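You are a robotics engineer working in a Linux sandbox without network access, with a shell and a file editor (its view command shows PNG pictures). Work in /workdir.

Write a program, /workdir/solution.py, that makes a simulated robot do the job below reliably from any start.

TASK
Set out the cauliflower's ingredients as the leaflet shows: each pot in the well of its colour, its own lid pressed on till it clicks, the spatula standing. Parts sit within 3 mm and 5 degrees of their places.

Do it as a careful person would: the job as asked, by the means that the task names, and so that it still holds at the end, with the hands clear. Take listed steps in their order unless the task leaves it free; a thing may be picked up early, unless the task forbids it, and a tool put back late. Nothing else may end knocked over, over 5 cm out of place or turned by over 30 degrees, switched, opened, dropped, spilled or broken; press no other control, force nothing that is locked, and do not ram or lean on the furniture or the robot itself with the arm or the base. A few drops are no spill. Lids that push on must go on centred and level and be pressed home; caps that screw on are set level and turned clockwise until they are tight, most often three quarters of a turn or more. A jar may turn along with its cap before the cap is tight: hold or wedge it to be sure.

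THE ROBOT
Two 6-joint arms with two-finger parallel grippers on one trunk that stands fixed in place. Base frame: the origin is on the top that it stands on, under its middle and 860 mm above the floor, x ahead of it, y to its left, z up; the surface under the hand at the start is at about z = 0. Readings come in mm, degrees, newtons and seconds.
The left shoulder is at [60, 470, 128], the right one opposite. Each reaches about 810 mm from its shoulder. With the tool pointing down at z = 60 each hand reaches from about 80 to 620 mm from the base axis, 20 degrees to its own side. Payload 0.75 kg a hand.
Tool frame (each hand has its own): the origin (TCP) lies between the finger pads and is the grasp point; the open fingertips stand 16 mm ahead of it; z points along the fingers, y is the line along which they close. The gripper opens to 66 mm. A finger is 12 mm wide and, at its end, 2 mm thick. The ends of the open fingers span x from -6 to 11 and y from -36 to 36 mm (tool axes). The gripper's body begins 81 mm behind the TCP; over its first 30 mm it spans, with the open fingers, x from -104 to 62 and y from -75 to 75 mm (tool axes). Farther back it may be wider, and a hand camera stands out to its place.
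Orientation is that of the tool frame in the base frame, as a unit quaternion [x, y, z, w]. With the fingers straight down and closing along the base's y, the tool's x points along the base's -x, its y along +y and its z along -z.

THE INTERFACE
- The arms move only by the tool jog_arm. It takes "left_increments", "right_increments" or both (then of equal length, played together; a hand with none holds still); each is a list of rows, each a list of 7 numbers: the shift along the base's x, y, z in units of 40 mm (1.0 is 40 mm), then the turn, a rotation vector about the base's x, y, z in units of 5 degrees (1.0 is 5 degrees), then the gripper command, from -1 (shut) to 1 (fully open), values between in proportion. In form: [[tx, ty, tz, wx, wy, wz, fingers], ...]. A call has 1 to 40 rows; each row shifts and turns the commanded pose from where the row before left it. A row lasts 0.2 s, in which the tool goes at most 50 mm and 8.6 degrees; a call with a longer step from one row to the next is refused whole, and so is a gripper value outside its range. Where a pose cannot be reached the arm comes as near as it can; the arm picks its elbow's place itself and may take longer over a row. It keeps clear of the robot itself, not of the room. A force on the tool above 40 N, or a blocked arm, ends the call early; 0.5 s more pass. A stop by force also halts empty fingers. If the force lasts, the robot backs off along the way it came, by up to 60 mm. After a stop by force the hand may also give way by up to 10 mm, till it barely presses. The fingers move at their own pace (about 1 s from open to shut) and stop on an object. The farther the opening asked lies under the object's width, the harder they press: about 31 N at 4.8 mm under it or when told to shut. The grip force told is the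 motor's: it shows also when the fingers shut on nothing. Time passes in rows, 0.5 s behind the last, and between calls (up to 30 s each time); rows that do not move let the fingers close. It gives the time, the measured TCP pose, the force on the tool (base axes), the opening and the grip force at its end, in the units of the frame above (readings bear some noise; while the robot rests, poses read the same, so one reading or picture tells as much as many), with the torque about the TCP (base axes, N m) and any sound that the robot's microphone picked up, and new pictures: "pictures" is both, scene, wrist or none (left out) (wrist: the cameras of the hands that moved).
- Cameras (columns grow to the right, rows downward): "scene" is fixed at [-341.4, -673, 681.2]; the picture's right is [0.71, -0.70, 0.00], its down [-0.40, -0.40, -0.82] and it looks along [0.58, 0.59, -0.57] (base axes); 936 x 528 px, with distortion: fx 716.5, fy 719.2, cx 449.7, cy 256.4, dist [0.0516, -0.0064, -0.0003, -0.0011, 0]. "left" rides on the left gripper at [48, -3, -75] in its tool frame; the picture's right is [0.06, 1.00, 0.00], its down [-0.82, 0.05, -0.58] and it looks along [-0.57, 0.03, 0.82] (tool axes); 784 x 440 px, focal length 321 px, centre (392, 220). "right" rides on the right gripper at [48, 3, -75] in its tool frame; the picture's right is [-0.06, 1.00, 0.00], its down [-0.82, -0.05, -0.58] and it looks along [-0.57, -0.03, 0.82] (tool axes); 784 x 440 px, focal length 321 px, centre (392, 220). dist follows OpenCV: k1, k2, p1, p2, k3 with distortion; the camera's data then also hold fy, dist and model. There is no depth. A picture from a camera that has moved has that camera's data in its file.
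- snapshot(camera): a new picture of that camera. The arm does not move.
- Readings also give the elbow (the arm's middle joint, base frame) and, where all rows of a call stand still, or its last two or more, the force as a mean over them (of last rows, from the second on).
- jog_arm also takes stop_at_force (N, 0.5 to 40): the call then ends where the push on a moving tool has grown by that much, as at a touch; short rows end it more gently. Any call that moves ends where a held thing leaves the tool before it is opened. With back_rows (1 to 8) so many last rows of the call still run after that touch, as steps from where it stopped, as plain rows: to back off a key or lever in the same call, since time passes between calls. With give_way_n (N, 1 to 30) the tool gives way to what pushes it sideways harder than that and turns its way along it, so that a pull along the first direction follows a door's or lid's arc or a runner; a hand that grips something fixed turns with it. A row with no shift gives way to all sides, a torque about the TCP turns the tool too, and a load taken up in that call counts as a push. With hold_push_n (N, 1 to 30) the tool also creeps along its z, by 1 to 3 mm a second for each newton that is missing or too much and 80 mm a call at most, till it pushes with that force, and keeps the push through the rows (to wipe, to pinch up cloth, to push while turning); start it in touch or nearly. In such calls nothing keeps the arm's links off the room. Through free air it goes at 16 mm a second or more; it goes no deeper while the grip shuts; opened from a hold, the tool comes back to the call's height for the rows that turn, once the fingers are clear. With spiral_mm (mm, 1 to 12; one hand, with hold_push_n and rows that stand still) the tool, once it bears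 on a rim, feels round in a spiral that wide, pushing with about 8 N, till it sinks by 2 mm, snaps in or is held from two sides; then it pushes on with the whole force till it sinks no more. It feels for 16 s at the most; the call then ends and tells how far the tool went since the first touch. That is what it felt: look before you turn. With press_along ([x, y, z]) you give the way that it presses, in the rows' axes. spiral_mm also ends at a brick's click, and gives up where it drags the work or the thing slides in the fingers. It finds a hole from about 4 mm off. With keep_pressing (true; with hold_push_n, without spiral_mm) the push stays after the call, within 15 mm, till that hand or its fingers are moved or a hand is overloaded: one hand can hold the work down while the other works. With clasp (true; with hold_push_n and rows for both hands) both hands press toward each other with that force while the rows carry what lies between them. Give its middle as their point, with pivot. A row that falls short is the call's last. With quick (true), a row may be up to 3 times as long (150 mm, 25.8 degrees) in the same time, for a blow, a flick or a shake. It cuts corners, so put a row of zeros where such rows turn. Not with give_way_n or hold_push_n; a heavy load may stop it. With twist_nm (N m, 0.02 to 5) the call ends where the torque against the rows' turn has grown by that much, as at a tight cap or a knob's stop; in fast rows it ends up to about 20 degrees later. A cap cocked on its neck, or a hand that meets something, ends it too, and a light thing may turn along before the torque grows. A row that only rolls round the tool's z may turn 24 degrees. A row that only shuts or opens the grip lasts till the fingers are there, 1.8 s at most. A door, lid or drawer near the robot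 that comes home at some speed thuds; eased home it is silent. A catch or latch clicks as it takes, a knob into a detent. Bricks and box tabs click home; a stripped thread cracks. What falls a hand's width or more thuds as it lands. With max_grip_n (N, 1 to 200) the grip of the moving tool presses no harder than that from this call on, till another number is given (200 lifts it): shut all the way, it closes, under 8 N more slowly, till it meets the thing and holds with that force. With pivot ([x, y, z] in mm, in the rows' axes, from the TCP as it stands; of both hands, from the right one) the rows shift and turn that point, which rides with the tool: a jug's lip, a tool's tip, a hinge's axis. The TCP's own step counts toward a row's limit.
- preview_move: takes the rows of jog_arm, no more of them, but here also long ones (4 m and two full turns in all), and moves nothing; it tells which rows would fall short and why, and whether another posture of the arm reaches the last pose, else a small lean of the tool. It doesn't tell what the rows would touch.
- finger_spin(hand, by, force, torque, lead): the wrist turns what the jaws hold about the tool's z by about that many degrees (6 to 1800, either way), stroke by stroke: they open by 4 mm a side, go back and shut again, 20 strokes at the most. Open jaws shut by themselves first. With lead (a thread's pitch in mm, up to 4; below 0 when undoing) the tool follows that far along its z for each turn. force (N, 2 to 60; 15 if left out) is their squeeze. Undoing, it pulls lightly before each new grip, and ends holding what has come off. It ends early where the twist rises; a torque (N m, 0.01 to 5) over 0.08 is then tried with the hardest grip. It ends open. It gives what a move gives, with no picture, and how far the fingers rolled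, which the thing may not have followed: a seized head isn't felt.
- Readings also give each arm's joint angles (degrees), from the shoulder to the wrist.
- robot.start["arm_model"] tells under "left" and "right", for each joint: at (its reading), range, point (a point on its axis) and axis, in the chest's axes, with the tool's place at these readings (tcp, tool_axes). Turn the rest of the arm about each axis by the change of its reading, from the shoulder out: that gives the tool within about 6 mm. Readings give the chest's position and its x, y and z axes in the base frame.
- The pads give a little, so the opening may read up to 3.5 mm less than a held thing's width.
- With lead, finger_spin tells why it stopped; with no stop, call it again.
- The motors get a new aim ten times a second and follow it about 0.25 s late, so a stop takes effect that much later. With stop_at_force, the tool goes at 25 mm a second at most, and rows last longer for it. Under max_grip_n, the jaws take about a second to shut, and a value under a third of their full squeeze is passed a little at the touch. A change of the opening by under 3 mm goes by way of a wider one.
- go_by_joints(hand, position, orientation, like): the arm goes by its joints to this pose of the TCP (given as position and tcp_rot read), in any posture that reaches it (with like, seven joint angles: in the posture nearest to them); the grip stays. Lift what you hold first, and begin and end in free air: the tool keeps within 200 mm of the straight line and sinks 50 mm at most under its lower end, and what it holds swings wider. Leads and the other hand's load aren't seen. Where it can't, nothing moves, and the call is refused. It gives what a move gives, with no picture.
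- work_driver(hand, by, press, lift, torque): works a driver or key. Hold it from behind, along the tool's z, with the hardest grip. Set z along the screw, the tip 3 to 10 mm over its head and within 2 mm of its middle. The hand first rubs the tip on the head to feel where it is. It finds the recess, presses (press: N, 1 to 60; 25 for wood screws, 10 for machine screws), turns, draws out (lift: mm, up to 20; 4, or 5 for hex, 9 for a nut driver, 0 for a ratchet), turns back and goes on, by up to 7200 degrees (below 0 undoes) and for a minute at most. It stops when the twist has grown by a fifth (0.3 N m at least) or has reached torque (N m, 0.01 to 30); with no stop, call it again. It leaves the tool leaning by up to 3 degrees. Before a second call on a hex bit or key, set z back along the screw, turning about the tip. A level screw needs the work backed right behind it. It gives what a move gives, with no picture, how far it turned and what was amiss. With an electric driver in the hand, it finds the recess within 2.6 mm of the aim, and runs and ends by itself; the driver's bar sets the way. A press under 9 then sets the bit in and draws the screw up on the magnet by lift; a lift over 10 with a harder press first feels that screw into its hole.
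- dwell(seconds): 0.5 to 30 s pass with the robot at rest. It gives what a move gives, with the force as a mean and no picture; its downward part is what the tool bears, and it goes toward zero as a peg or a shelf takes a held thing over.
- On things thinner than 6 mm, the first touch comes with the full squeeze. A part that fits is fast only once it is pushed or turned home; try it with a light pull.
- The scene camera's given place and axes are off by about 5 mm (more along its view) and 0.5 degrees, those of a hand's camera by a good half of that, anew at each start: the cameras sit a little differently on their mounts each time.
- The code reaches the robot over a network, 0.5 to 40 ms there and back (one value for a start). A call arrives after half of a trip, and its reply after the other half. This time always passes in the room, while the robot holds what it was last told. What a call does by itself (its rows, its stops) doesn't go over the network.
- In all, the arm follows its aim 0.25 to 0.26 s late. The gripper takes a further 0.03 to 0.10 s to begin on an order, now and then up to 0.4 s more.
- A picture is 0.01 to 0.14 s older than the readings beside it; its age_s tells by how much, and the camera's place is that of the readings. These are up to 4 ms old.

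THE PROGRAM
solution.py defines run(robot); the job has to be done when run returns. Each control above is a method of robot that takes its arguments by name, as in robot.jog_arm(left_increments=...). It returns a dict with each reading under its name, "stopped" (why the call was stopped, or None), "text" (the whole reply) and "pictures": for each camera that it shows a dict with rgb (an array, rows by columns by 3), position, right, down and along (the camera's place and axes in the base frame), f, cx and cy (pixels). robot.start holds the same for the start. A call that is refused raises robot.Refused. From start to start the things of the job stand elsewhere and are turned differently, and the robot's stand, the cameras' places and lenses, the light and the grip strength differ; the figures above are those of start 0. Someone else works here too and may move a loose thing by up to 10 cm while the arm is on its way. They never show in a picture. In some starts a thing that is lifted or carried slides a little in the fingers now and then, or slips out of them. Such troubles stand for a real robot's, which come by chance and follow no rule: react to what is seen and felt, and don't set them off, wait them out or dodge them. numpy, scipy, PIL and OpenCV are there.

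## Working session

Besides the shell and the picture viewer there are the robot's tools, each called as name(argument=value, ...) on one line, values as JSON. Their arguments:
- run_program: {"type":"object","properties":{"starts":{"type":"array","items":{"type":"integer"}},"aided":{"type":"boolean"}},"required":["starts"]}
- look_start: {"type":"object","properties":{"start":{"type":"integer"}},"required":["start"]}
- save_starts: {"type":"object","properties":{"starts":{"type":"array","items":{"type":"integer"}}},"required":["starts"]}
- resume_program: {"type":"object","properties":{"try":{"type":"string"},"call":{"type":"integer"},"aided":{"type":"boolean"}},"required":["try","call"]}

Start 0 reads:
time: 0.0
left_position: [293.8, 198.0, 302.6]
left_tcp_rot: [0.002, 1.0, 0.008, -0.007]
left_force: [-0.2, -0.8, -0.3]
left_wrist_torque: [0.0, -0.01, -0.03]
left_width: 65.9
left_gripper_force: 0.0
left_joint angles: [49.3, 2.6, 0.0, 72.5, 0.1, 106.1, 49.1]
left_elbow: [108.0, 414.9, 424.9]
right_position: [396.6, -471.4, 295.2]
right_tcp_rot: [0.0, 1.0, 0.001, -0.01]
right_force: [-0.4, 0.0, 0.8]
right_wrist_torque: [-0.03, 0.01, 0.0]
right_width: 65.9
right_gripper_force: 0.1
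right_joint angles: [-0.2, -2.3, 0.0, 79.8, 0.0, 103.6, -0.3]
right_elbow: [108.0, -470.0, 430.0]
chest position: [0.1, -0.2, 128.1]
chest axes: [[1.0, 0.0, 0.0], [0.0, 1.0, 0.0], [0.0, 0.0, 1.0]]
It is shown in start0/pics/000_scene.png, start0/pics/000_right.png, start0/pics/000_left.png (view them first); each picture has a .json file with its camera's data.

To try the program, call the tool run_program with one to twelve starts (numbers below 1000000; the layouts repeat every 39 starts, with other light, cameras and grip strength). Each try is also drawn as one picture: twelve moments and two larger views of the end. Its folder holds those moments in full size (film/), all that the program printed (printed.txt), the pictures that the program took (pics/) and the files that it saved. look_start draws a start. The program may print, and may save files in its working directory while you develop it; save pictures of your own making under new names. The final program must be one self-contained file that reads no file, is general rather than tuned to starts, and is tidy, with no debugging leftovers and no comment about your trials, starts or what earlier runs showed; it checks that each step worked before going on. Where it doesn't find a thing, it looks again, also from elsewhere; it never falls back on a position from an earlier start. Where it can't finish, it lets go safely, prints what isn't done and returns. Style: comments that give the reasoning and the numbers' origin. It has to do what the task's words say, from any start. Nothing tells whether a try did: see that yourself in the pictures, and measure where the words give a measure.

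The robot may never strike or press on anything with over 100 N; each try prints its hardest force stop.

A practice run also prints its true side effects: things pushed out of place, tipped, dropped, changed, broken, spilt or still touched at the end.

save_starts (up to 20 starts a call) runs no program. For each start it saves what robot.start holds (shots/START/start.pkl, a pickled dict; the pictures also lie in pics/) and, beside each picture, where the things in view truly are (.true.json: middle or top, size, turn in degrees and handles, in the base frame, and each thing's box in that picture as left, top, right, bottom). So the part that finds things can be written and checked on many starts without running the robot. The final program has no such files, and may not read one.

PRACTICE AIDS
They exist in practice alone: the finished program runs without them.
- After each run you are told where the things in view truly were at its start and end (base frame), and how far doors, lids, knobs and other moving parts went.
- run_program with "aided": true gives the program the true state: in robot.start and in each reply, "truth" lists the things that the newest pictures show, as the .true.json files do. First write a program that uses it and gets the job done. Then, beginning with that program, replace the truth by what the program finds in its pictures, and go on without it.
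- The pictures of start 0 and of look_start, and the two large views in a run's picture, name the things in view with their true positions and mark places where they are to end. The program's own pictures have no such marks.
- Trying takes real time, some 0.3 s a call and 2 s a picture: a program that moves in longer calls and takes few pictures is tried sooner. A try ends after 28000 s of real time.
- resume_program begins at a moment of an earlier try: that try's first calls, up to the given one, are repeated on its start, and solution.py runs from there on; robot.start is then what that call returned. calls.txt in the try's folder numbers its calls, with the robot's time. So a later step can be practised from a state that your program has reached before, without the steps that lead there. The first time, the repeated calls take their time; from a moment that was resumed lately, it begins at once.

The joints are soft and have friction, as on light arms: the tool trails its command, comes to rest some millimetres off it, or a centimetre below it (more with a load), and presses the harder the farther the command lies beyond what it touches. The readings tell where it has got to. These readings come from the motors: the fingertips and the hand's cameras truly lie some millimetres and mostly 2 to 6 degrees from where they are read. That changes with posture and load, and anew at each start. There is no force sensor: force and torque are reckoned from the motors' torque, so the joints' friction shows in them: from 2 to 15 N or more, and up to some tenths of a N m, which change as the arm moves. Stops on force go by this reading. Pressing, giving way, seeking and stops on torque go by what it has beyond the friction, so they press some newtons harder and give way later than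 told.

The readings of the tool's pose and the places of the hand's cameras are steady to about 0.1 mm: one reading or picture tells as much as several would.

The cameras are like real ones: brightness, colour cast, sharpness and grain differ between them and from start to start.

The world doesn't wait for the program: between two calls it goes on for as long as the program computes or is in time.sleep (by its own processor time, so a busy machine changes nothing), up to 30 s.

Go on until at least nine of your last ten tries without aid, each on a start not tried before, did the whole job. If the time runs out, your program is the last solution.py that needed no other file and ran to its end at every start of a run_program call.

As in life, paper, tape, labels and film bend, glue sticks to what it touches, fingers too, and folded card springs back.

```bash
cd /workdir; ls -laR . | head -50; nproc; free -g; python3 -c "import cv2, numpy, scipy, sys; print(cv2.__version__, numpy.__version__, scipy.__version__, sys.version)"; cat start0/pics/*.json
```

```text
.:
total 16
drwxr-xr-x  4 agent agent 4096 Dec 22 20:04 .
drwxr-xr-x 22 root  root  4096 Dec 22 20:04 ..
drwxr-xr-x  2 agent agent 4096 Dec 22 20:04 pics
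drwxr-xr-x  3 agent agent 4096 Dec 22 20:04 start0

./pics:
total 8
drwxr-xr-x 2 agent agent 4096 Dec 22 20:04 .
drwxr-xr-x 4 agent agent 4096 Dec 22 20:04 ..

./start0:
total 12
drwxr-xr-x 3 agent agent 4096 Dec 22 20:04 .
drwxr-xr-x 4 agent agent 4096 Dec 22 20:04 ..
drwxr-xr-x 2 agent agent 4096 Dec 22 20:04 pics

./start0/pics:
total 1704
drwxr-xr-x 2 agent agent   4096 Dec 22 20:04 .
drwxr-xr-x 3 agent agent   4096 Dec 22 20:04 ..
-rw-r--r-- 1 agent agent    195 Jan  1  1970 000_left.json
-rw-r--r-- 1 agent agent 465162 Jan  1  1970 000_left.png
-rw-r--r-- 1 agent agent    197 Jan  1  1970 000_right.json
-rw-r--r-- 1 agent agent 477365 Jan  1  1970 000_right.png
-rw-r--r-- 1 agent agent    274 Jan  1  1970 000_scene.json
-rw-r--r-- 1 agent agent 774419 Jan  1  1970 000_scene.png
2
               total        used        free      shared  buff/cache   available
Mem:               3           0           3           0           0           3
Swap:              0           0           0
4.12.0 2.3.5 1.16.1 3.13.15 (main, Aug  5 2026, 12:25:43) [GCC 15.3.0]
{"position": [246.6, 194.1, 377.8], "right": [-0.0566, 0.9983, 0.0153], "down": [0.8248, 0.0381, 0.5642], "along": [0.5626, 0.0446, -0.8256], "f": 321.1, "cx": 392.0, "cy": 220.0, "age_s": 0.029}{"position": [351.3, -469.1, 371.1], "right": [0.0586, 0.9983, -0.0005], "down": [0.8276, -0.0483, 0.5592], "along": [0.5582, -0.0332, -0.829], "f": 321.1, "cx": 392.0, "cy": 220.0, "age_s": 0.024}{"position": [-341.4, -673.0, 681.2], "right": [0.7126, -0.7016, 0.0], "down": [-0.3978, -0.404, -0.8237], "along": [0.5779, 0.587, -0.567], "f": 716.5, "cx": 449.7, "cy": 256.4, "fy": 719.2, "dist": [0.0516, -0.0064, -0.0003, -0.0011, 0], "model": "radial", "age_s": 0.065}
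```

View /workdir/start0/pics/000_scene.png

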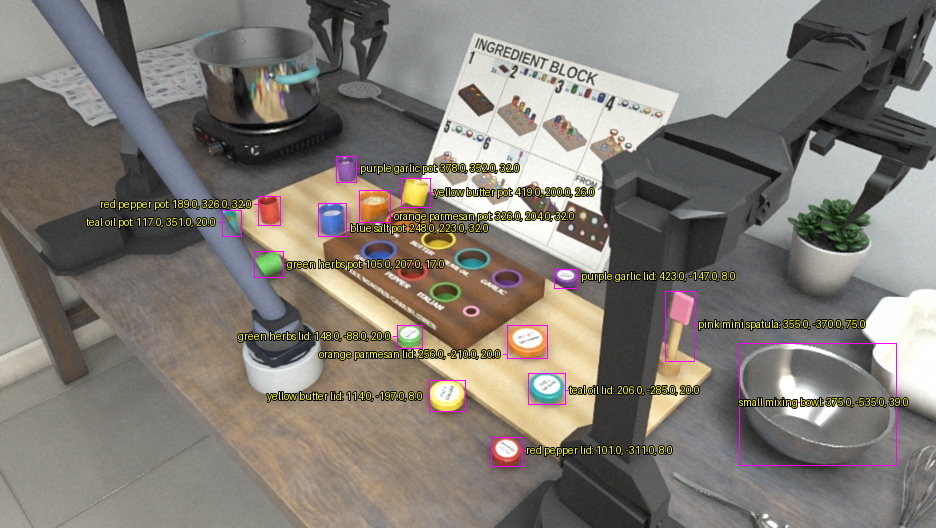

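View /workdir/start0/pics/000_left.png

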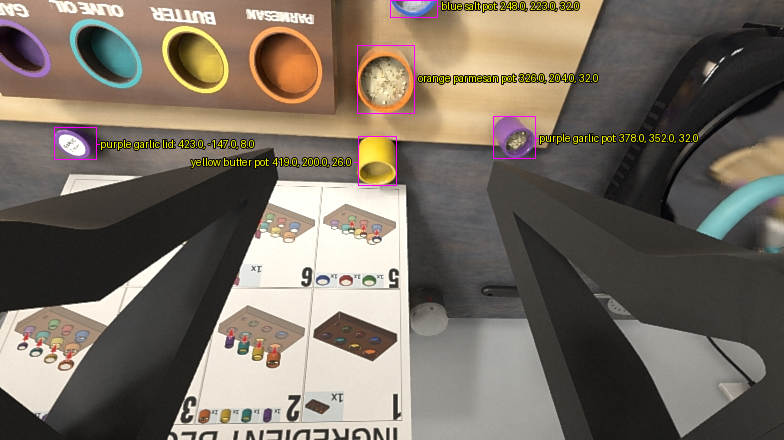

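View /workdir/start0/pics/000_right.png

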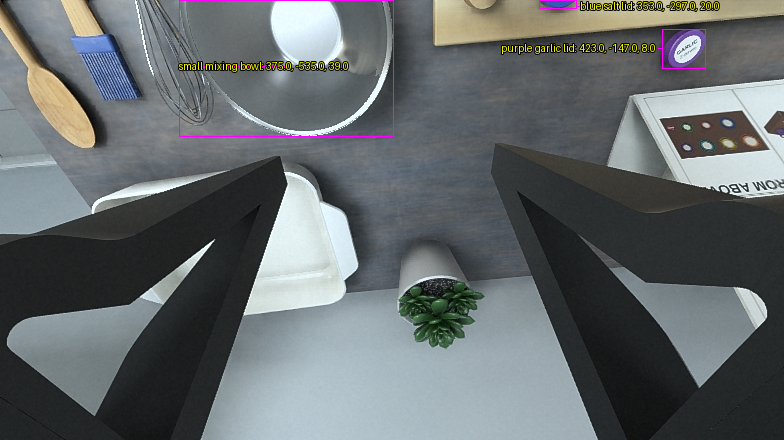

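save_starts(starts=[0,1,2,3,4,5,6,7,8,9,10,11,12,13,14,15,16,17,18,19])

```text
shots/0: start.pkl, pics/000_scene.true.json, pics/000_right.true.json, pics/000_left.true.json
shots/1: start.pkl, pics/000_scene.true.json, pics/000_right.true.json, pics/000_left.true.json
shots/2: start.pkl, pics/000_scene.true.json, pics/000_right.true.json, pics/000_left.true.json
shots/3: start.pkl, pics/000_scene.true.json, pics/000_right.true.json, pics/000_left.true.json
shots/4: start.pkl, pics/000_scene.true.json, pics/000_right.true.json, pics/000_left.true.json
shots/5: start.pkl, pics/000_scene.true.json, pics/000_right.true.json, pics/000_left.true.json
shots/6: start.pkl, pics/000_scene.true.json, pics/000_right.true.json, pics/000_left.true.json
shots/7: start.pkl, pics/000_scene.true.json, pics/000_right.true.json, pics/000_left.true.json
shots/8: start.pkl, pics/000_scene.true.json, pics/000_right.true.json, pics/000_left.true.json
shots/9: start.pkl, pics/000_scene.true.json, pics/000_right.true.json, pics/000_left.true.json
shots/10: start.pkl, pics/000_scene.true.json, pics/000_right.true.json, pics/000_left.true.json
shots/11: start.pkl, pics/000_scene.true.json, pics/000_right.true.json, pics/000_left.true.json
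shots/12: start.pkl, pics/000_scene.true.json, pics/000_right.true.json, pics/000_left.true.json
shots/13: start.pkl, pics/000_scene.true.json, pics/000_right.true.json, pics/000_left.true.json
shots/14: start.pkl, pics/000_scene.true.json, pics/000_right.true.json, pics/000_left.true.json
shots/15: start.pkl, pics/000_scene.true.json, pics/000_right.true.json, pics/000_left.true.json
shots/16: start.pkl, pics/000_scene.true.json, pics/000_right.true.json, pics/000_left.true.json
shots/17: start.pkl, pics/000_scene.true.json, pics/000_right.true.json, pics/000_left.true.json
shots/18: start.pkl, pics/000_scene.true.json, pics/000_right.true.json, pics/000_left.true.json
shots/19: start.pkl, pics/000_scene.true.json, pics/000_right.true.json, pics/000_left.true.json
```

look_start(start=1)

```text
time: 0.0
left_position: [284.5, 211.2, 306.7]
left_tcp_rot: [0.002, 1.0, 0.008, -0.007]
left_force: [-0.5, -0.2, 0.2]
left_wrist_torque: [-0.01, 0.01, -0.01]
left_width: 65.9
left_gripper_force: 0.0
left_joint angles: [49.1, -0.6, 0.0, 75.5, 0.0, 106.2, 48.8]
left_elbow: [97.1, 427.1, 429.1]
right_position: [287.2, -5.6, 231.2]
right_tcp_rot: [-0.005, 1.0, -0.009, -0.005]
right_force: [0.5, 1.8, 1.4]
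right_wrist_torque: [0.0, 0.02, -0.02]
right_width: 65.9
right_gripper_force: 0.0
right_joint angles: [63.9, 42.9, 0.0, 22.7, 0.1, 115.6, 63.3]
right_elbow: [169.0, -247.0, 307.1]
chest position: [-0.0, -0.1, 128.0]
chest axes: [[1.0, -0.0002, 0.0], [0.0002, 1.0, 0.0], [0.0, 0.0, 1.0]]
pictures: runs/002_start1/pics/000_scene.png, runs/002_start1/pics/000_right.png, runs/002_start1/pics/000_left.png
```

```bash
cd /workdir; ls -R shots/0 runs; cat shots/0/pics/000_scene.true.json; echo; python3 -c "
import pickle
d=pickle.load(open('shots/0/start.pkl','rb'))
for k,v in d.items():
    if k=='pictures':
        for c,p in v.items(): print(c,{a:(b if a!='rgb' else b.shape) for a,b in p.items()})
    else: print(k,':',v)
"
```

```text
runs:
002_start1

runs/002_start1:
pics

runs/002_start1/pics:
000_left.json
000_left.png
000_right.json
000_right.png
000_scene.json
000_scene.png

shots/0:
pics
start.pkl

shots/0/pics:
000_left.json
000_left.png
000_left.true.json
000_right.json
000_right.png
000_right.true.json
000_scene.json
000_scene.png
000_scene.true.json
{"time_s": 0.0, "things": [{"name": "orange parmesan pot", "centre": [326.0, 204.0, 32.0], "size": [54.0, 54.0, 40.0], "yaw": 95.0, "tilt": 0, "foot_top_z": [12.0, 52.0], "box": [359, 190, 390, 222]}, {"name": "yellow butter pot", "centre": [419.0, 200.0, 26.0], "size": [44.0, 44.0, 40.0], "yaw": 125.0, "tilt": 22, "foot_top_z": [-4.0, 56.0], "box": [401, 178, 430, 207]}, {"name": "teal oil pot", "centre": [117.0, 351.0, 20.0], "size": [44.0, 44.0, 40.0], "yaw": 101.0, "tilt": 0, "foot_top_z": [0.0, 40.0], "box": [222, 210, 241, 236]}, {"name": "purple garlic pot", "centre": [378.0, 352.0, 32.0], "size": [34.0, 34.0, 40.0], "yaw": 17.0, "tilt": 0, "foot_top_z": [12.0, 52.0], "box": [336, 156, 356, 182]}, {"name": "blue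 salt pot", "centre": [248.0, 223.0, 32.0], "size": [44.0, 44.0, 40.0], "yaw": 101.0, "tilt": 0, "foot_top_z": [12.0, 52.0], "box": [318, 203, 346, 236]}, {"name": "red pepper pot", "centre": [189.0, 326.0, 32.0], "size": [34.0, 34.0, 40.0], "yaw": -166.0, "tilt": 0, "foot_top_z": [12.0, 52.0], "box": [258, 196, 280, 225]}, {"name": "green herbs pot", "centre": [105.0, 207.0, 17.0], "size": [34.0, 34.0, 40.0], "yaw": 87.0, "tilt": 90, "foot_top_z": [-3.0, 37.0], "box": [254, 251, 283, 277]}, {"name": "pink mini spatula", "centre": [355.0, -370.0, 75.0], "size": [26.0, 12.0, 125.0], "yaw": -90.0, "tilt": 0, "foot_top_z": [12.0, 137.0], "box": [665, 291, 694, 361]}, {"name": "orange parmesan lid", "centre": [256.0, -210.0, 20.0], "size": [55.0, 55.0, 16.0], "yaw": 162.0, "tilt": 0, "foot_top_z": [12.0, 28.0], "box": [507, 325, 547, 358]}, {"name": "yellow butter lid", "centre": [114.0, -197.0, 8.0], "size": [45.0, 45.0, 16.0], "yaw": -152.0, "tilt": 0, "foot_top_z": [0.0, 16.0], "box": [429, 380, 465, 411]}, {"name": "teal oil lid", "centre": [206.0, -285.0, 20.0], "size": [45.0, 45.0, 16.0], "yaw": 178.0, "tilt": 0, "foot_top_z": [12.0, 28.0], "box": [528, 373, 565, 404]}, {"name": "purple garlic lid", "centre": [423.0, -147.0, 8.0], "size": [35.0, 35.0, 16.0], "yaw": 124.0, "tilt": 0, "foot_top_z": [0.0, 16.0], "box": [554, 269, 577, 288]}, {"name": "blue salt lid", "centre": [353.0, -297.0, 20.0], "size": [45.0, 45.0, 16.0], "yaw": 73.0, "tilt": 0, "foot_top_z": [12.0, 28.0]}, {"name": "red pepper lid", "centre": [101.0, -311.0, 8.0], "size": [35.0, 35.0, 16.0], "yaw": -86.0, "tilt": 0, "foot_top_z": [0.0, 16.0], "box": [491, 437, 522, 466]}, {"name": "green herbs lid", "centre": [148.0, -88.0, 20.0], "size": [35.0, 35.0, 16.0], "yaw": -177.0, "tilt": 0, "foot_top_z": [12.0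, 28.0], "box": [397, 325, 422, 348]}, {"name": "small mixing bowl", "centre": [375.0, -535.0, 39.0], "size": [161.0, 159.0, 78.0], "yaw": -90.0, "tilt": 0, "foot_top_z": [0.0, 78.0], "box": [739, 343, 896, 465]}]}
stopped : None
text : time: 0.0
left_position: [293.8, 198.0, 302.6]
left_tcp_rot: [0.002, 1.0, 0.008, -0.007]
left_force: [-0.2, -0.8, -0.3]
left_wrist_torque: [0.0, -0.01, -0.03]
left_width: 65.9
left_gripper_force: 0.0
left_joint angles: [49.3, 2.6, 0.0, 72.5, 0.1, 106.1, 49.1]
left_elbow: [108.0, 414.9, 424.9]
right_position: [396.6, -471.4, 295.2]
right_tcp_rot: [0.0, 1.0, 0.001, -0.01]
right_force: [-0.4, 0.0, 0.8]
right_wrist_torque: [-0.03, 0.01, 0.0]
right_width: 65.9
right_gripper_force: 0.1
right_joint angles: [-0.2, -2.3, 0.0, 79.8, 0.0, 103.6, -0.3]
right_elbow: [108.0, -470.0, 430.0]
chest position: [0.1, -0.2, 128.1]
chest axes: [[1.0, 0.0, 0.0], [0.0, 1.0, 0.0], [0.0, 0.0, 1.0]]
time : 0.0
left_position : [293.8, 198.0, 302.6]
left_tcp_rot : [0.002, 1.0, 0.008, -0.007]
left_force : [-0.2, -0.8, -0.3]
left_wrist_torque : [0.0, -0.01, -0.03]
left_width : 65.9
left_gripper_force : 0.0
left_joint angles : [49.3, 2.6, 0.0, 72.5, 0.1, 106.1, 49.1]
left_elbow : [108.0, 414.9, 424.9]
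right_position : [396.6, -471.4, 295.2]
right_tcp_rot : [0.0, 1.0, 0.001, -0.01]
right_force : [-0.4, 0.0, 0.8]
right_wrist_torque : [-0.03, 0.01, 0.0]
right_width : 65.9
right_gripper_force : 0.1
right_joint angles : [-0.2, -2.3, 0.0, 79.8, 0.0, 103.6, -0.3]
right_elbow : [108.0, -470.0, 430.0]
chest position : [0.1, -0.2, 128.1]
chest axes : [[1.0, 0.0, 0.0], [0.0, 1.0, 0.0], [0.0, 0.0, 1.0]]
scene {'position': array([-341.4, -673. ,  681.2]), 'right': array([ 0.7126, -0.7016,  0.    ]), 'down': array([-0.3978, -0.404 , -0.8237]), 'along': array([ 0.5779,  0.587 , -0.567 ]), 'f': 716.5, 'cx': 449.7, 'cy': 256.4, 'fy': 719.2, 'dist': array([ 0.0516, -0.0064, -0.0003, -0.0011,  0.    ]), 'model': 'radial', 'age_s': 0.065, 'rgb': (528, 936, 3)}
right {'position': array([ 351.3, -469.1,  371.1]), 'right': array([ 5.860e-02,  9.983e-01, -5.000e-04]), 'down': array([ 0.8276, -0.0483,  0.5592]), 'along': array([ 0.5582, -0.0332, -0.829 ]), 'f': 321.1, 'cx': 392.0, 'cy': 220.0, 'age_s': 0.024, 'rgb': (440, 784, 3)}
left {'position': array([246.6, 194.1, 377.8]), 'right': array([-0.0566,  0.9983,  0.0153]), 'down': array([0.8248, 0.0381, 0.5642]), 'along': array([ 0.5626,  0.0446, -0.8256]), 'f': 321.1, 'cx': 392.0, 'cy': 220.0, 'age_s': 0.029, 'rgb': (440, 784, 3)}
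arm_model : {'left': {'at': [49.3, 2.55, 0.0, 72.54, 0.06, 106.12, 49.07], 'range': [[-175.0, 175.0], [-104.0, 70.0], [0.0, 0.0], [2.0, 178.0], [-175.0, 175.0], [-105.0, 126.0], [-175.0, 175.0]], 'point': [[60.0, 470.0, -48.0], [60.0, 470.0, 0.0], [60.0, 470.0, 0.0], [107.5, 414.8, 297.1], [233.6, 268.3, 348.5], [296.6, 195.0, 374.3], [295.1, 196.6, 269.5]], 'axis': [[0.0, 0.0, -1.0], [0.7581, 0.6522, 0.0], [0.0, 0.0, 0.0], [0.7581, 0.6522, 0.0], [-0.6302, 0.7326, -0.2572], [0.7583, 0.652, -0.001], [0.0145, -0.0154, 0.9998]], 'slides': [False, False, False, False, False, False, False], 'tcp': [293.8, 198.1, 174.6], 'tool_axes': [[-0.9999, 0.0033, 0.0138], [0.0035, 0.9999, 0.0153], [-0.0137, 0.0154, -0.9998]]}, 'right': {'at': [-0.25, -2.25, 0.0, 79.79, 0.05, 103.61, -0.32], 'range': [[-175.0, 175.0], [-104.0, 70.0], [0.0, 0.0], [2.0, 178.0], [-175.0, 175.0], [-105.0, 126.0], [-175.0, 175.0]], 'point': [[60.0, -470.0, -48.0], [60.0, -470.0, 0.0], [60.0, -470.0, 0.0], [107.7, -470.2, 302.1], [303.0, -471.1, 345.3], [400.6, -471.5, 366.9], [398.5, -471.4, 262.2]], 'axis': [[0.0, 0.0, 1.0], [0.0044, 1.0, 0.0], [0.0, 0.0, 0.0], [0.0044, 1.0, 0.0], [0.9764, -0.0043, 0.2159], [0.0042, 1.0, 0.0008], [-0.02, 0.0009, -0.9998]], 'slides': [False, False, False, False, False, False, False], 'tcp': [396.7, -471.3, 167.2], 'tool_axes': [[-0.9998, -0.0007, 0.0192], [-0.0007, 1.0, 0.0009], [-0.0192, 0.0009, -0.9998]]}}
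```

View /workdir/runs/002_start1/pics/000_scene.png

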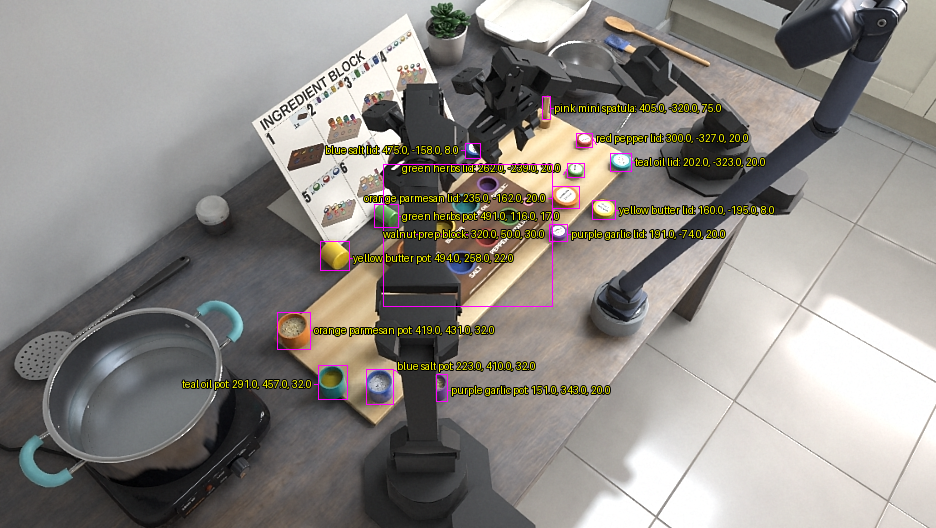

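View /workdir/runs/002_start1/pics/000_right.png

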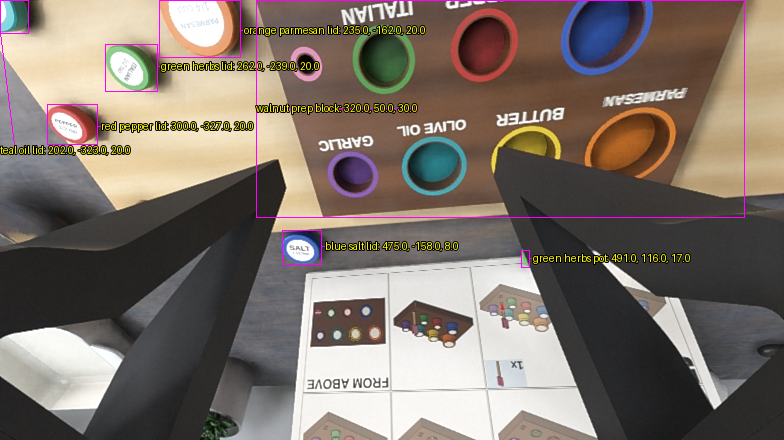

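save_starts(starts=[20,21,22,23,24,25,26,27,28,29,30,31,32,33,34,35,36,37,38,39])

```text
shots/20: start.pkl, pics/000_scene.true.json, pics/000_right.true.json, pics/000_left.true.json
shots/21: start.pkl, pics/000_scene.true.json, pics/000_right.true.json, pics/000_left.true.json
shots/22: start.pkl, pics/000_scene.true.json, pics/000_right.true.json, pics/000_left.true.json
shots/23: start.pkl, pics/000_scene.true.json, pics/000_right.true.json, pics/000_left.true.json
shots/24: start.pkl, pics/000_scene.true.json, pics/000_right.true.json, pics/000_left.true.json
shots/25: start.pkl, pics/000_scene.true.json, pics/000_right.true.json, pics/000_left.true.json
shots/26: start.pkl, pics/000_scene.true.json, pics/000_right.true.json, pics/000_left.true.json
shots/27: start.pkl, pics/000_scene.true.json, pics/000_right.true.json, pics/000_left.true.json
shots/28: start.pkl, pics/000_scene.true.json, pics/000_right.true.json, pics/000_left.true.json
shots/29: start.pkl, pics/000_scene.true.json, pics/000_right.true.json, pics/000_left.true.json
shots/30: start.pkl, pics/000_scene.true.json, pics/000_right.true.json, pics/000_left.true.json
shots/31: start.pkl, pics/000_scene.true.json, pics/000_right.true.json, pics/000_left.true.json
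shots/32: start.pkl, pics/000_scene.true.json, pics/000_right.true.json, pics/000_left.true.json
shots/33: start.pkl, pics/000_scene.true.json, pics/000_right.true.json, pics/000_left.true.json
shots/34: start.pkl, pics/000_scene.true.json, pics/000_right.true.json, pics/000_left.true.json
shots/35: start.pkl, pics/000_scene.true.json, pics/000_right.true.json, pics/000_left.true.json
shots/36: start.pkl, pics/000_scene.true.json, pics/000_right.true.json, pics/000_left.true.json
shots/37: start.pkl, pics/000_scene.true.json, pics/000_right.true.json, pics/000_left.true.json
shots/38: start.pkl, pics/000_scene.true.json, pics/000_right.true.json, pics/000_left.true.json
shots/39: start.pkl, pics/000_scene.true.json, pics/000_right.true.json, pics/000_left.true.json
```

```bash
cd /workdir; cat > tab.py <<'E'
import json,glob,pickle,sys
import numpy as np
def things(s):
    T={}
    for c in ('scene','left','right'):
        for t in json.load(open(f'shots/{s}/pics/000_{c}.true.json'))['things']:
            T.setdefault(t['name'],t)
    return T
if __name__=='__main__':
  for s in range(int(sys.argv[1]),int(sys.argv[2])):
    T=things(s); d=pickle.load(open(f'shots/{s}/start.pkl','rb'))
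    print('==',s,'cam',d['pictures']['scene']['position'],d['pictures']['scene']['f'],d['pictures']['scene']['rgb'].shape,'L',d['left_position'],'R',d['right_position'], d['pictures']['left']['f'])
    out=[]
    for n,t in T.items():
        w=n.split()
        out.append(f"{w[0][:3]}{w[-1][:3]}({t['centre'][0]:.0f},{t['centre'][1]:.0f},{t['centre'][2]:.0f}"+(f" T{t['tilt']} y{t['yaw']:.0f}" if t['tilt'] or w[-1] in('block','spatula') else '')+')')
    print(' '.join(out))
E
python3 tab.py 0 20
```

```text
== 0 cam [-341.4 -673.   681.2] 716.5 (528, 936, 3) L [293.8, 198.0, 302.6] R [396.6, -471.4, 295.2] 321.1
orapot(326,204,32) yelpot(419,200,26 T22 y125) teapot(117,351,20) purpot(378,352,32) blupot(248,223,32) redpot(189,326,32) grepot(105,207,17 T90 y87) pinspa(355,-370,75 T0 y-90) oralid(256,-210,20) yellid(114,-197,8) tealid(206,-285,20) purlid(423,-147,8) blulid(353,-297,20) redlid(101,-311,8) grelid(148,-88,20) smabow(375,-535,39)
== 1 cam [-229.6  751.7 1151.8] 716.5 (528, 936, 3) L [284.5, 211.2, 306.7] R [287.2, -5.6, 231.2] 321.1
orapot(419,431,32) yelpot(494,258,22 T90 y86) teapot(291,457,32) purpot(151,343,20) blupot(223,410,32) redpot(270,338,32) grepot(491,116,17 T90 y93) pinspa(405,-320,75 T0 y-90) oralid(235,-162,20) yellid(160,-195,8) tealid(202,-323,20) purlid(191,-74,20) blulid(475,-158,8) redlid(300,-327,20) grelid(262,-239,20) walblo(320,50,30 T0 y-90)
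== 2 cam [-670.6 -761.9  952.1] 716.5 (528, 936, 3) L [301.3, 186.9, 257.0] R [332.4, -119.3, 268.5] 321.1
orapot(45,214,20) yelpot(58,299,20) teapot(347,374,32) purpot(290,233,32) blupot(164,237,32) redpot(376,276,20) grepot(285,309,32) pinspa(305,-370,75 T0 y-90) oralid(229,-203,20) yellid(274,-314,20) tealid(81,-283,16 T32 y10) purlid(78,-139,13 T36 y-118) blulid(385,-357,8) redlid(161,-367,20) grelid(312,-229,20) inglea(510,0,133)
== 3 cam [-117.4  684.8  846.2] 716.5 (528, 936, 3) L [338.9, 245.7, 273.7] R [346.3, -62.3, 231.3] 321.1
orapot(138,247,20) yelpot(313,420,32) purpot(406,406,32) blupot(199,394,32) redpot(498,194,17 T90 y91) grepot(370,272,32) pinspa(405,-320,75 T0 y-90) oralid(164,-192,11 T7 y166) yellid(462,-312,15 T28 y118) tealid(151,-293,8) purlid(289,-213,20) blulid(433,-214,20) redlid(448,-60,20) grelid(258,-316,20) walblo(320,50,30 T0 y-90) ingboa(320,50,17)
== 4 cam [  85.3 -665.8  782.9] 511.6 (528, 936, 3) L [281.1, 215.4, 310.5] R [285.4, -27.0, 231.2] 321.1
orapot(472,377,26 T17 y135) yelpot(343,270,32) teapot(469,186,26 T22 y-133) purpot(232,349,32) blupot(354,352,32) redpot(168,277,20) grepot(146,197,17 T90 y90) pinspa(405,-320,75 T0 y-90) oralid(213,-347,20) yellid(262,-265,20) tealid(158,-211,8) purlid(170,-280,8) blulid(232,-169,20) redlid(404,-173,20) grelid(479,-206,8) walblo(320,50,30 T0 y-90)
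== 5 cam [-290.5  653.6  671.7] 716.5 (528, 936, 3) L [362.1, 281.9, 233.7] R [285.8, -29.9, 231.1] 321.1
orapot(211,333,32) yelpot(426,235,32) teapot(469,320,26 T22 y142) purpot(280,290,32) blupot(139,147,20) redpot(332,220,32) grepot(156,247,20) pinspa(405,-420,75 T0 y-90) oralid(145,-314,8) yellid(365,-288,20) tealid(345,-396,20) purlid(493,-427,8) blulid(149,-197,8) redlid(298,-315,20) grelid(257,-416,20) walblo(320,-50,30 T0 y-90)
== 6 cam [-323.2  432.8  872.4] 642.4 (528, 936, 3) L [348.8, 53.3, 230.3] R [307.3, -174.3, 265.8] 321.1
orapot(143,282,20) yelpot(447,326,32) teapot(334,147,32) purpot(470,36,20) blupot(282,333,32) redpot(269,235,32) grepot(478,105,25 T46 y-90) pinspa(405,-420,75 T0 y-90) oralid(179,-204,16 T24 y-58) yellid(207,-426,20) tealid(473,-448,8) purlid(165,-280,8) blulid(401,-322,20) redlid(469,-283,8) grelid(278,-271,20) walblo(320,-50,30 T0 y-90)
== 7 cam [-119.4  490.8  978.3] 559.4 (528, 936, 3) L [369.2, 341.4, 266.9] R [347.6, -51.0, 230.8] 321.1
orapot(352,343,32) yelpot(222,330,32) teapot(193,191,32) blupot(405,452,32) redpot(313,266,32) grepot(481,179,17 T90 y83) pinspa(405,-320,75 T0 y-90) oralid(235,-162,20) yellid(204,-234,20) tealid(314,-150,20) purlid(460,-336,14 T42 y-55) blulid(395,-234,20) redlid(178,-71,13 T36 y-99) grelid(253,-325,20) walblo(320,50,30 T0 y-90) ingboa(320,50,17)
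== 8 cam [ -84.4  804.8 1158.3] 716.5 (528, 936, 3) L [336.9, 105.5, 231.3] R [298.4, -190.8, 304.0] 321.1
orapot(481,222,20) yelpot(463,319,28 T32 y83) teapot(220,334,32) redpot(369,233,32) grepot(143,89,17 T90 y-94) pinspa(405,-420,75 T0 y-90) oralid(345,-450,20) yellid(278,-340,20) tealid(488,-428,8) purlid(160,-286,8) blulid(473,-331,8) redlid(370,-273,20) grelid(241,-457,20) walblo(320,-50,30 T0 y-90) ingboa(320,-50,17) inglea(610,-50,133)
== 9 cam [-420.2 1038.1 1377.7] 716.5 (528, 936, 3) L [319.2, 152.0, 232.5] R [273.0, -92.7, 278.7] 321.1
orapot(466,282,27 T20 y104) yelpot(292,268,32) teapot(221,200,32) purpot(419,348,32) blupot(465,70,27 T28 y78) redpot(471,192,24 T26 y-87) grepot(143,214,20) pinspa(405,-370,75 T0 y-90) oralid(458,-93,17 T26 y-1) yellid(488,-336,8) tealid(196,-391,20) purlid(155,-198,8) blulid(461,-228,15 T29 y19) redlid(315,-329,20) grelid(464,-409,11 T14 y32) walblo(320,0,30 T0 y-90)
== 10 cam [  70.7 -697.6  822.8] 583.7 (528, 936, 3) L [338.2, 100.8, 257.5] R [269.1, -102.2, 280.0] 321.1
orapot(432,344,32) yelpot(284,244,32) teapot(413,184,32) purpot(172,300,20) blupot(470,264,26 T21 y120) redpot(147,156,20) grepot(471,94,25 T29 y-56) pinspa(405,-420,75 T0 y-90) oralid(235,-262,20) yellid(292,-366,20) tealid(488,-337,8) purlid(461,-255,14 T40 y104) blulid(202,-358,20) redlid(354,-278,20) grelid(156,-276,8) walblo(320,-50,30 T0 y-90)
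== 11 cam [-109.3 -494.3  939.5] 591.7 (528, 936, 3) L [331.5, 255.9, 267.6] R [346.0, -59.0, 230.9] 321.1
orapot(417,366,27 T20 y-61) yelpot(398,220,32) teapot(212,404,32) purpot(105,253,17 T90 y-91) blupot(301,366,32) redpot(119,135,20) grepot(313,280,32) pinspa(355,-370,75 T0 y-90) oralid(92,-287,8) yellid(295,-360,20) tealid(201,-315,20) purlid(445,-328,8) blulid(412,90,15 T27 y154) redlid(379,-196,20) grelid(308,-290,20) walblo(270,0,30 T0 y-90)
== 12 cam [-286.2 -617.1 1180.3] 716.5 (528, 936, 3) L [324.5, 139.5, 257.5] R [318.4, -152.7, 268.5] 321.1
orapot(383,230,32) yelpot(472,282,25 T19 y76) teapot(347,305,32) purpot(418,354,32) blupot(413,152,32) redpot(204,174,32) grepot(473,-4,20) pinspa(405,-420,75 T0 y-90) oralid(232,-422,20) yellid(370,-262,20) tealid(461,-428,15 T28 y86) purlid(446,-328,20) blulid(140,-345,8) redlid(152,-215,8) grelid(462,-234,13 T35 y-34) walblo(320,-50,30 T0 y-90)
== 13 cam [-322.2 -538.5 1239.1] 716.5 (528, 936, 3) L [371.8, 253.9, 232.7] R [286.3, -14.6, 231.0] 321.1
orapot(159,296,20) yelpot(374,333,32) teapot(153,211,20) purpot(471,320,20) blupot(297,384,32) redpot(204,419,32) grepot(386,437,32) pinspa(405,-320,75 T0 y-90) oralid(233,-334,20) yellid(478,-212,8) tealid(149,-262,8) purlid(245,-163,20) blulid(481,-300,8) redlid(379,-248,20) grelid(476,-118,8) walblo(320,50,30 T0 y-90)
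== 14 cam [-362.7 -787.3 1153.6] 716.5 (528, 936, 3) L [321.5, 146.1, 232.7] R [335.8, -105.6, 232.4] 321.1
orapot(233,358,32) yelpot(495,256,20) teapot(292,239,32) purpot(421,228,32) blupot(426,316,32) redpot(144,132,17 T90 y98) grepot(151,199,20) pinspa(405,-420,75 T0 y-90) oralid(152,-338,8) yellid(238,-261,20) tealid(239,-445,20) purlid(460,-374,14 T43 y62) blulid(480,-300,8) redlid(321,-332,20) grelid(479,-445,8) walblo(320,-50,30 T0 y-90)
== 15 cam [-102.3 -910.6 1002. ] 716.5 (528, 936, 3) L [268.3, 231.7, 325.6] R [286.0, -22.7, 230.8] 321.1
orapot(163,344,20) yelpot(367,262,32) teapot(278,377,32) purpot(146,218,17 T90 y92) blupot(200,415,32) redpot(378,349,32) grepot(295,287,32) pinspa(405,-320,75 T0 y-90) oralid(229,-347,20) yellid(339,-330,20) tealid(181,-260,16 T33 y58) purlid(464,-312,11 T14 y-12) blulid(448,-161,20) redlid(385,-173,20) grelid(155,-190,8) walblo(320,50,30 T0 y-90)
== 16 cam [-115.2 -963.4 1068. ] 716.5 (528, 936, 3) L [360.7, 211.4, 232.6] R [334.8, -108.9, 231.8] 321.1
orapot(331,350,32) yelpot(412,334,32) teapot(161,294,20) purpot(193,55,32) blupot(328,143,32) redpot(474,83,20) grepot(148,189,17 T90 y91) pinspa(405,-420,75 T0 y-90) oralid(240,-372,20) yellid(469,-426,11 T10 y171) tealid(136,-189,8) purlid(478,-331,8) blulid(462,11,15 T28 y-49) redlid(387,-292,20) grelid(372,-357,20) walblo(320,-50,30 T0 y-90)
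== 17 cam [ 114.8 -825.3  480.9] 698.5 (528, 936, 3) L [303.3, 181.8, 269.3] R [339.8, -92.6, 254.1] 321.1
orapot(466,168,27 T20 y-114) yelpot(229,252,32) teapot(422,400,32) purpot(491,329,20) blupot(203,368,32) redpot(236,458,32) grepot(368,274,32) pinspa(405,-320,75 T0 y-90) oralid(156,-166,8) yellid(204,-309,20) tealid(486,-283,8) purlid(265,-173,20) blulid(277,-339,20) redlid(229,-246,20) grelid(462,-189,14 T40 y-113) walblo(320,50,30 T0 y-90)
== 18 cam [-185.3 -693.8 1224.2] 716.5 (528, 936, 3) L [279.2, 218.5, 305.7] R [341.9, -81.7, 231.2] 321.1
orapot(402,287,32) yelpot(136,206,20) teapot(472,201,25 T19 y81) purpot(442,357,32) blupot(267,338,32) redpot(400,419,32) grepot(168,355,24 T21 y0) pinspa(405,-320,75 T0 y-90) oralid(165,-91,11 T7 y-163) yellid(155,-258,8) tealid(316,-228,20) purlid(462,-69,13 T34 y30) blulid(504,-317,8) redlid(286,-322,20) grelid(448,-184,20) walblo(320,50,30 T0 y-90)
== 19 cam [-216.   810.5 1051.5] 716.5 (528, 936, 3) L [330.3, 125.0, 232.2] R [268.0, -104.7, 280.8] 321.1
orapot(217,348,32) yelpot(166,177,20) teapot(472,285,26 T19 y85) purpot(469,94,20) blupot(393,231,32) redpot(398,307,32) grepot(147,96,17 T90 y-91) pinspa(405,-420,75 T0 y-90) oralid(169,-185,14 T17 y14) yellid(141,-343,8) tealid(420,-335,20) purlid(297,-288,20) blulid(459,-244,16 T33 y-82) redlid(486,-316,8) grelid(322,-457,20) walblo(320,-50,30 T0 y-90)
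```

```bash
cd /workdir; python3 tab.py 20 40; python3 -c "
from tab import *
seen=set()
for s in range(40):
    for n,t in things(s).items():
        if n not in seen and not n.endswith(('pot','lid')): seen.add(n); print(s,t)
"
```

```text
== 20 cam [-282.3 -539.9  715.2] 661.0 (528, 936, 3) L [346.5, 234.0, 232.9] R [340.9, -87.5, 231.2] 321.1
orapot(121,231,27 T19 y-101) yelpot(422,300,25 T19 y-98) teapot(206,503,32) purpot(264,322,32) blupot(339,324,32) redpot(423,158,20) grepot(421,241,24 T25 y77) pinspa(355,-270,75 T0 y-90) oralid(87,-87,8) yellid(409,-256,16 T33 y170) tealid(121,-167,11 T10 y-4) purlid(189,-244,20) blulid(299,-253,20) redlid(125,-255,11 T13 y-108) grelid(189,-180,20) walblo(270,100,30 T0 y-90)
== 21 cam [-393.1  652.   709.2] 716.5 (528, 936, 3) L [311.9, 166.1, 233.1] R [274.1, -88.5, 273.0] 321.1
orapot(142,225,20) yelpot(237,416,32) teapot(473,369,20) purpot(399,379,32) blupot(258,338,32) redpot(399,438,32) grepot(489,112,17 T90 y-86) pinspa(405,-320,75 T0 y-90) oralid(245,-234,20) yellid(486,-244,8) tealid(225,-321,20) purlid(449,-54,20) blulid(496,-328,8) redlid(334,-327,20) grelid(476,-183,8) walblo(320,50,30 T0 y-90)
== 22 cam [-215.7 -872.1  996. ] 716.5 (528, 936, 3) L [331.7, 122.2, 231.6] R [321.9, -143.7, 232.5] 321.1
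orapot(245,210,32) yelpot(349,257,32) teapot(91,307,20) purpot(418,223,20) blupot(114,235,20) redpot(299,346,32) grepot(432,116,20) pinspa(355,-370,75 T0 y-90) oralid(345,-211,20) yellid(434,-264,8) tealid(239,-282,20) purlid(421,-354,8) redlid(143,-131,20) grelid(117,-238,8) walblo(270,0,30 T0 y-90) ingboa(270,0,17)
== 23 cam [-347.9 -970.2 1423.2] 716.5 (528, 936, 3) L [293.0, 199.5, 264.9] R [336.8, -100.8, 231.3] 321.1
orapot(230,448,32) yelpot(468,261,26 T23 y136) teapot(167,350,20) purpot(493,131,17 T90 y90) blupot(143,259,20) redpot(223,305,32) grepot(387,402,32) pinspa(405,-320,75 T0 y-90) oralid(468,-92,15 T18 y85) yellid(207,-357,20) tealid(459,-333,16 T32 y-97) purlid(177,-74,13 T34 y114) blulid(484,-232,8) redlid(422,-262,20) grelid(271,-274,20) walblo(320,50,30 T0 y-90)
== 24 cam [-207.9 -488.   902.9] 660.0 (528, 936, 3) L [310.1, 169.1, 232.5] R [339.0, -93.1, 231.2] 321.1
orapot(193,336,32) yelpot(88,169,20) teapot(394,349,32) purpot(422,60,24 T21 y-133) blupot(213,200,32) redpot(426,282,20) grepot(333,376,32) pinspa(355,-370,75 T0 y-90) yellid(335,-281,20) tealid(202,-365,20) purlid(396,-120,20) blulid(161,-253,20) redlid(95,-197,8) grelid(441,-373,8) walblo(270,0,30 T0 y-90) ingboa(270,0,17)
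== 25 cam [-301.3 -546.5  805.1] 716.5 (528, 936, 3) L [331.0, 122.0, 232.1] R [317.8, -153.9, 284.2] 321.1
orapot(161,106,20) yelpot(175,261,27 T27 y101) teapot(336,198,32) purpot(430,226,32) blupot(249,283,32) redpot(448,295,32) grepot(389,327,32) pinspa(405,-420,75 T0 y-90) oralid(321,-421,20) yellid(141,-274,8) tealid(303,-327,20) purlid(418,-287,20) blulid(171,-360,11 T10 y-70) redlid(459,-400,14 T46 y-135) grelid(137,-203,8) walblo(320,-50,30 T0 y-90)
== 26 cam [-626.5 1068.5 1233.3] 716.5 (528, 936, 3) L [323.1, 142.8, 232.2] R [335.5, -105.3, 231.6] 321.1
orapot(106,193,20) yelpot(389,377,32) teapot(415,147,27 T28 y165) purpot(226,267,32) blupot(122,336,26 T22 y43) redpot(444,300,20) grepot(388,231,32) pinspa(355,-370,75 T0 y-90) oralid(256,-364,20) yellid(112,-323,8) tealid(113,-236,8) purlid(191,-383,20) blulid(256,-258,20) redlid(131,-148,14 T44 y15) grelid(410,-351,14 T43 y98) walblo(270,0,30 T0 y-90)
== 27 cam [-147.2 -452.   911. ] 658.5 (528, 936, 3) L [310.4, 169.8, 255.8] R [395.4, -468.3, 248.3] 321.1
orapot(435,287,20) yelpot(347,368,32) teapot(162,377,32) purpot(441,220,17 T90 y93) blupot(159,259,32) redpot(267,329,32) grepot(334,245,32) pinspa(355,-370,75 T0 y-90) oralid(444,-315,8) yellid(308,-386,20) tealid(176,-364,20) purlid(203,-229,20) blulid(289,-290,20) redlid(101,-300,8) grelid(104,-174,8) smabow(375,-535,39)
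== 28 cam [-538.5 1090.6 1291.1] 716.5 (528, 936, 3) L [308.3, 283.5, 280.1] R [287.6, -2.5, 231.7] 321.1
orapot(287,326,32) yelpot(150,273,20) teapot(502,300,20) purpot(392,410,32) blupot(314,431,32) redpot(488,259,17 T90 y-83) grepot(224,452,32) pinspa(405,-320,75 T0 y-90) oralid(184,-156,18 T29 y4) yellid(241,-359,20) tealid(211,-236,20) purlid(460,-219,14 T40 y-92) blulid(311,-223,20) redlid(353,-156,20) walblo(320,50,30 T0 y-90) ingboa(320,50,17)
== 29 cam [-235.9 1144.5 1353.1] 716.5 (528, 936, 3) L [282.1, 214.8, 296.2] R [350.2, -41.7, 232.8] 321.1
orapot(464,181,28 T22 y-173) yelpot(464,411,27 T30 y-99) teapot(258,409,32) purpot(327,316,32) blupot(256,309,32) redpot(404,295,32) grepot(467,350,20) pinspa(405,-320,75 T0 y-90) oralid(401,-165,20) yellid(331,-170,20) tealid(477,-320,8) purlid(175,-239,11 T13 y-70) blulid(465,-240,14 T23 y65) redlid(460,101,14 T40 y63) grelid(193,-66,20) walblo(320,50,30 T0 y-90)
== 30 cam [-344.3 -991.5 1432.7] 716.5 (528, 936, 3) L [347.0, 232.4, 232.7] R [285.7, -37.1, 276.3] 321.1
orapot(138,240,20) yelpot(411,429,32) teapot(225,440,32) purpot(328,245,32) blupot(205,321,32) redpot(477,281,20) grepot(390,340,32) pinspa(405,-320,75 T0 y-90) oralid(162,-291,8) yellid(291,-353,20) tealid(473,-288,8) purlid(255,-281,20) blulid(469,-174,11 T10 y-169) redlid(267,-217,20) grelid(365,-217,20) walblo(320,50,30 T0 y-90)
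== 31 cam [  43.6 -819.8  702. ] 584.4 (528, 936, 3) L [344.2, 238.0, 233.5] R [341.5, -82.8, 231.1] 321.1
orapot(207,351,32) yelpot(472,67,20) teapot(160,148,20) purpot(338,241,32) blupot(160,241,20) redpot(443,247,32) grepot(445,328,32) pinspa(405,-420,75 T0 y-90) oralid(279,-418,20) yellid(469,-410,11 T10 y-174) tealid(165,-353,8) purlid(210,-413,20) blulid(159,-246,8) redlid(339,-334,20) grelid(470,-150,8) walblo(320,-50,30 T0 y-90)
== 32 cam [ -579.  -1170.8  1067.4] 716.5 (528, 936, 3) L [301.8, 184.7, 294.7] R [337.5, -101.0, 231.6] 321.1
orapot(320,344,32) yelpot(205,446,32) teapot(281,421,32) purpot(237,295,32) blupot(473,347,20) redpot(482,220,20) grepot(153,237,20) pinspa(405,-320,75 T0 y-90) oralid(163,-136,11 T7 y-109) yellid(469,-218,11 T10 y94) tealid(310,-171,20) purlid(459,-43,14 T46 y65) blulid(338,-351,20) redlid(462,-304,13 T34 y-142) grelid(170,-222,8) walblo(320,50,30 T0 y-90)
== 33 cam [-703.8 1120.9 1089.7] 716.5 (528, 936, 3) L [310.5, 168.9, 232.5] R [331.1, -119.9, 232.0] 321.1
orapot(135,273,20) yelpot(485,323,20) teapot(352,398,32) purpot(196,91,32) blupot(201,405,32) redpot(422,431,32) grepot(471,178,20) pinspa(405,-320,75 T0 y-90) oralid(139,-236,8) yellid(339,-250,20) tealid(150,-79,8) purlid(265,-180,20) blulid(202,-318,20) redlid(459,-56,14 T46 y-63) grelid(430,-211,20) walblo(320,50,30 T0 y-90)
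== 34 cam [-238.1 -587.7  840.5] 612.8 (528, 936, 3) L [360.5, 211.7, 232.6] R [337.5, -97.2, 231.4] 321.1
orapot(264,387,32) yelpot(430,314,20) teapot(339,255,32) purpot(444,109,17 T90 y-90) blupot(381,409,32) redpot(165,314,32) grepot(168,240,32) pinspa(355,-370,75 T0 y-90) oralid(97,-211,8) yellid(448,-387,8) tealid(236,-330,20) purlid(387,-316,20) blulid(176,-197,20) redlid(120,-342,8) grelid(144,-66,20) walblo(270,0,30 T0 y-90)
== 35 cam [-67.2 693.3 804. ] 638.8 (528, 936, 3) L [330.3, 256.8, 233.6] R [346.5, -61.3, 231.3] 321.1
yelpot(240,302,32) teapot(379,426,32) purpot(470,195,20) blupot(472,350,20) redpot(308,456,32) grepot(365,307,32) pinspa(405,-320,75 T0 y-90) oralid(260,-190,20) yellid(179,-338,15 T29 y-152) tealid(158,-210,8) purlid(376,-235,20) blulid(149,-100,8) redlid(319,-295,20) grelid(464,-120,11 T14 y-101) walblo(320,50,30 T0 y-90) ingboa(320,50,17)
== 36 cam [-146.6 -606.4  900. ] 592.3 (528, 936, 3) L [338.1, 103.3, 258.6] R [333.3, -111.3, 231.6] 321.1
orapot(396,266,32) yelpot(245,159,32) teapot(491,242,20) purpot(163,240,20) blupot(192,-25,32) redpot(135,164,20) grepot(256,312,32) pinspa(405,-420,75 T0 y-90) oralid(355,-278,20) yellid(331,-362,20) tealid(169,-220,11 T9 y-26) purlid(477,-288,8) blulid(459,-440,16 T33 y142) redlid(195,-108,20) grelid(221,-452,20) walblo(320,-50,30 T0 y-90)
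== 37 cam [-183.7 -885.1 1096.8] 716.5 (528, 936, 3) L [356.4, 217.4, 232.8] R [335.9, -104.5, 231.4] 321.1
orapot(234,401,32) yelpot(375,94,25 T17 y-12) teapot(340,210,32) purpot(65,207,20) blupot(371,308,26 T20 y-47) redpot(98,338,32) grepot(186,211,32) pinspa(305,-370,75 T0 y-90) oralid(329,-210,20) yellid(194,-397,20) tealid(364,-358,14 T25 y-168) purlid(215,-294,20) blulid(99,-278,20) redlid(375,-295,8) grelid(61,-184,8) inglea(510,0,133)
== 38 cam [-169.3  715.1 1086.8] 716.5 (528, 936, 3) L [326.3, 136.0, 232.3] R [319.0, -149.9, 232.9] 321.1
orapot(160,136,25 T12 y43) yelpot(404,194,32) teapot(307,204,32) purpot(392,298,32) blupot(197,248,32) redpot(472,174,20) grepot(477,75,20) pinspa(405,-420,75 T0 y-90) oralid(244,-453,20) yellid(136,-273,8) tealid(220,-373,20) purlid(239,-268,20) blulid(502,-332,8) redlid(459,-224,14 T47 y-71) grelid(374,-244,20) walblo(320,-50,30 T0 y-90)
== 39 cam [-202.9 -500.9  927.6] 573.4 (528, 936, 3) L [308.6, 173.8, 287.4] R [396.4, -471.2, 279.6] 321.1
orapot(326,204,32) yelpot(419,200,26 T22 y125) teapot(117,351,20) purpot(378,352,32) blupot(248,223,32) redpot(189,326,32) grepot(105,207,17 T90 y87) pinspa(355,-370,75 T0 y-90) oralid(256,-210,20) yellid(114,-197,8) tealid(206,-285,20) purlid(423,-147,8) blulid(353,-297,20) redlid(101,-311,8) grelid(148,-88,20) smabow(375,-535,39)
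0 {'name': 'pink mini spatula', 'centre': [355.0, -370.0, 75.0], 'size': [26.0, 12.0, 125.0], 'yaw': -90.0, 'tilt': 0, 'foot_top_z': [12.0, 137.0], 'box': [665, 291, 694, 361]}
0 {'name': 'small mixing bowl', 'centre': [375.0, -535.0, 39.0], 'size': [161.0, 159.0, 78.0], 'yaw': -90.0, 'tilt': 0, 'foot_top_z': [0.0, 78.0], 'box': [739, 343, 896, 465]}
1 {'name': 'walnut prep block', 'centre': [320.0, 50.0, 30.0], 'size': [310.0, 180.0, 36.0], 'yaw': -90.0, 'tilt': 0, 'foot_top_z': [12.0, 48.0], 'box': [383, 164, 552, 306]}
2 {'name': 'ingredient leaflet', 'centre': [510.0, 0.0, 133.0], 'size': [420.0, 193.0, 265.0], 'yaw': -90.0, 'tilt': 0, 'foot_top_z': [0.0, 265.0], 'box': [455, 102, 660, 297]}
3 {'name': 'ingredient board', 'centre': [320.0, 50.0, 17.0], 'size': [820.0, 260.0, 34.0], 'yaw': -90.0, 'tilt': 0, 'foot_top_z': [0.0, 34.0], 'box': [191, 112, 639, 530]}
```

```bash
cd /workdir; python3 -c "
import cv2,numpy as np
im=cv2.imread('shots/0/pics/000_scene.png')
cv2.imwrite('pics/a.png',cv2.resize(im[20:300,410:700],None,fx=4,fy=4,interpolation=cv2.INTER_CUBIC))
ims=[cv2.imread(f'shots/{s}/pics/000_scene.png') for s in (4,5,17,20)]
cv2.imwrite('pics/b.png',np.vstack([np.hstack(ims[:2]),np.hstack(ims[2:])]))
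"
```

```text
(no output)
```

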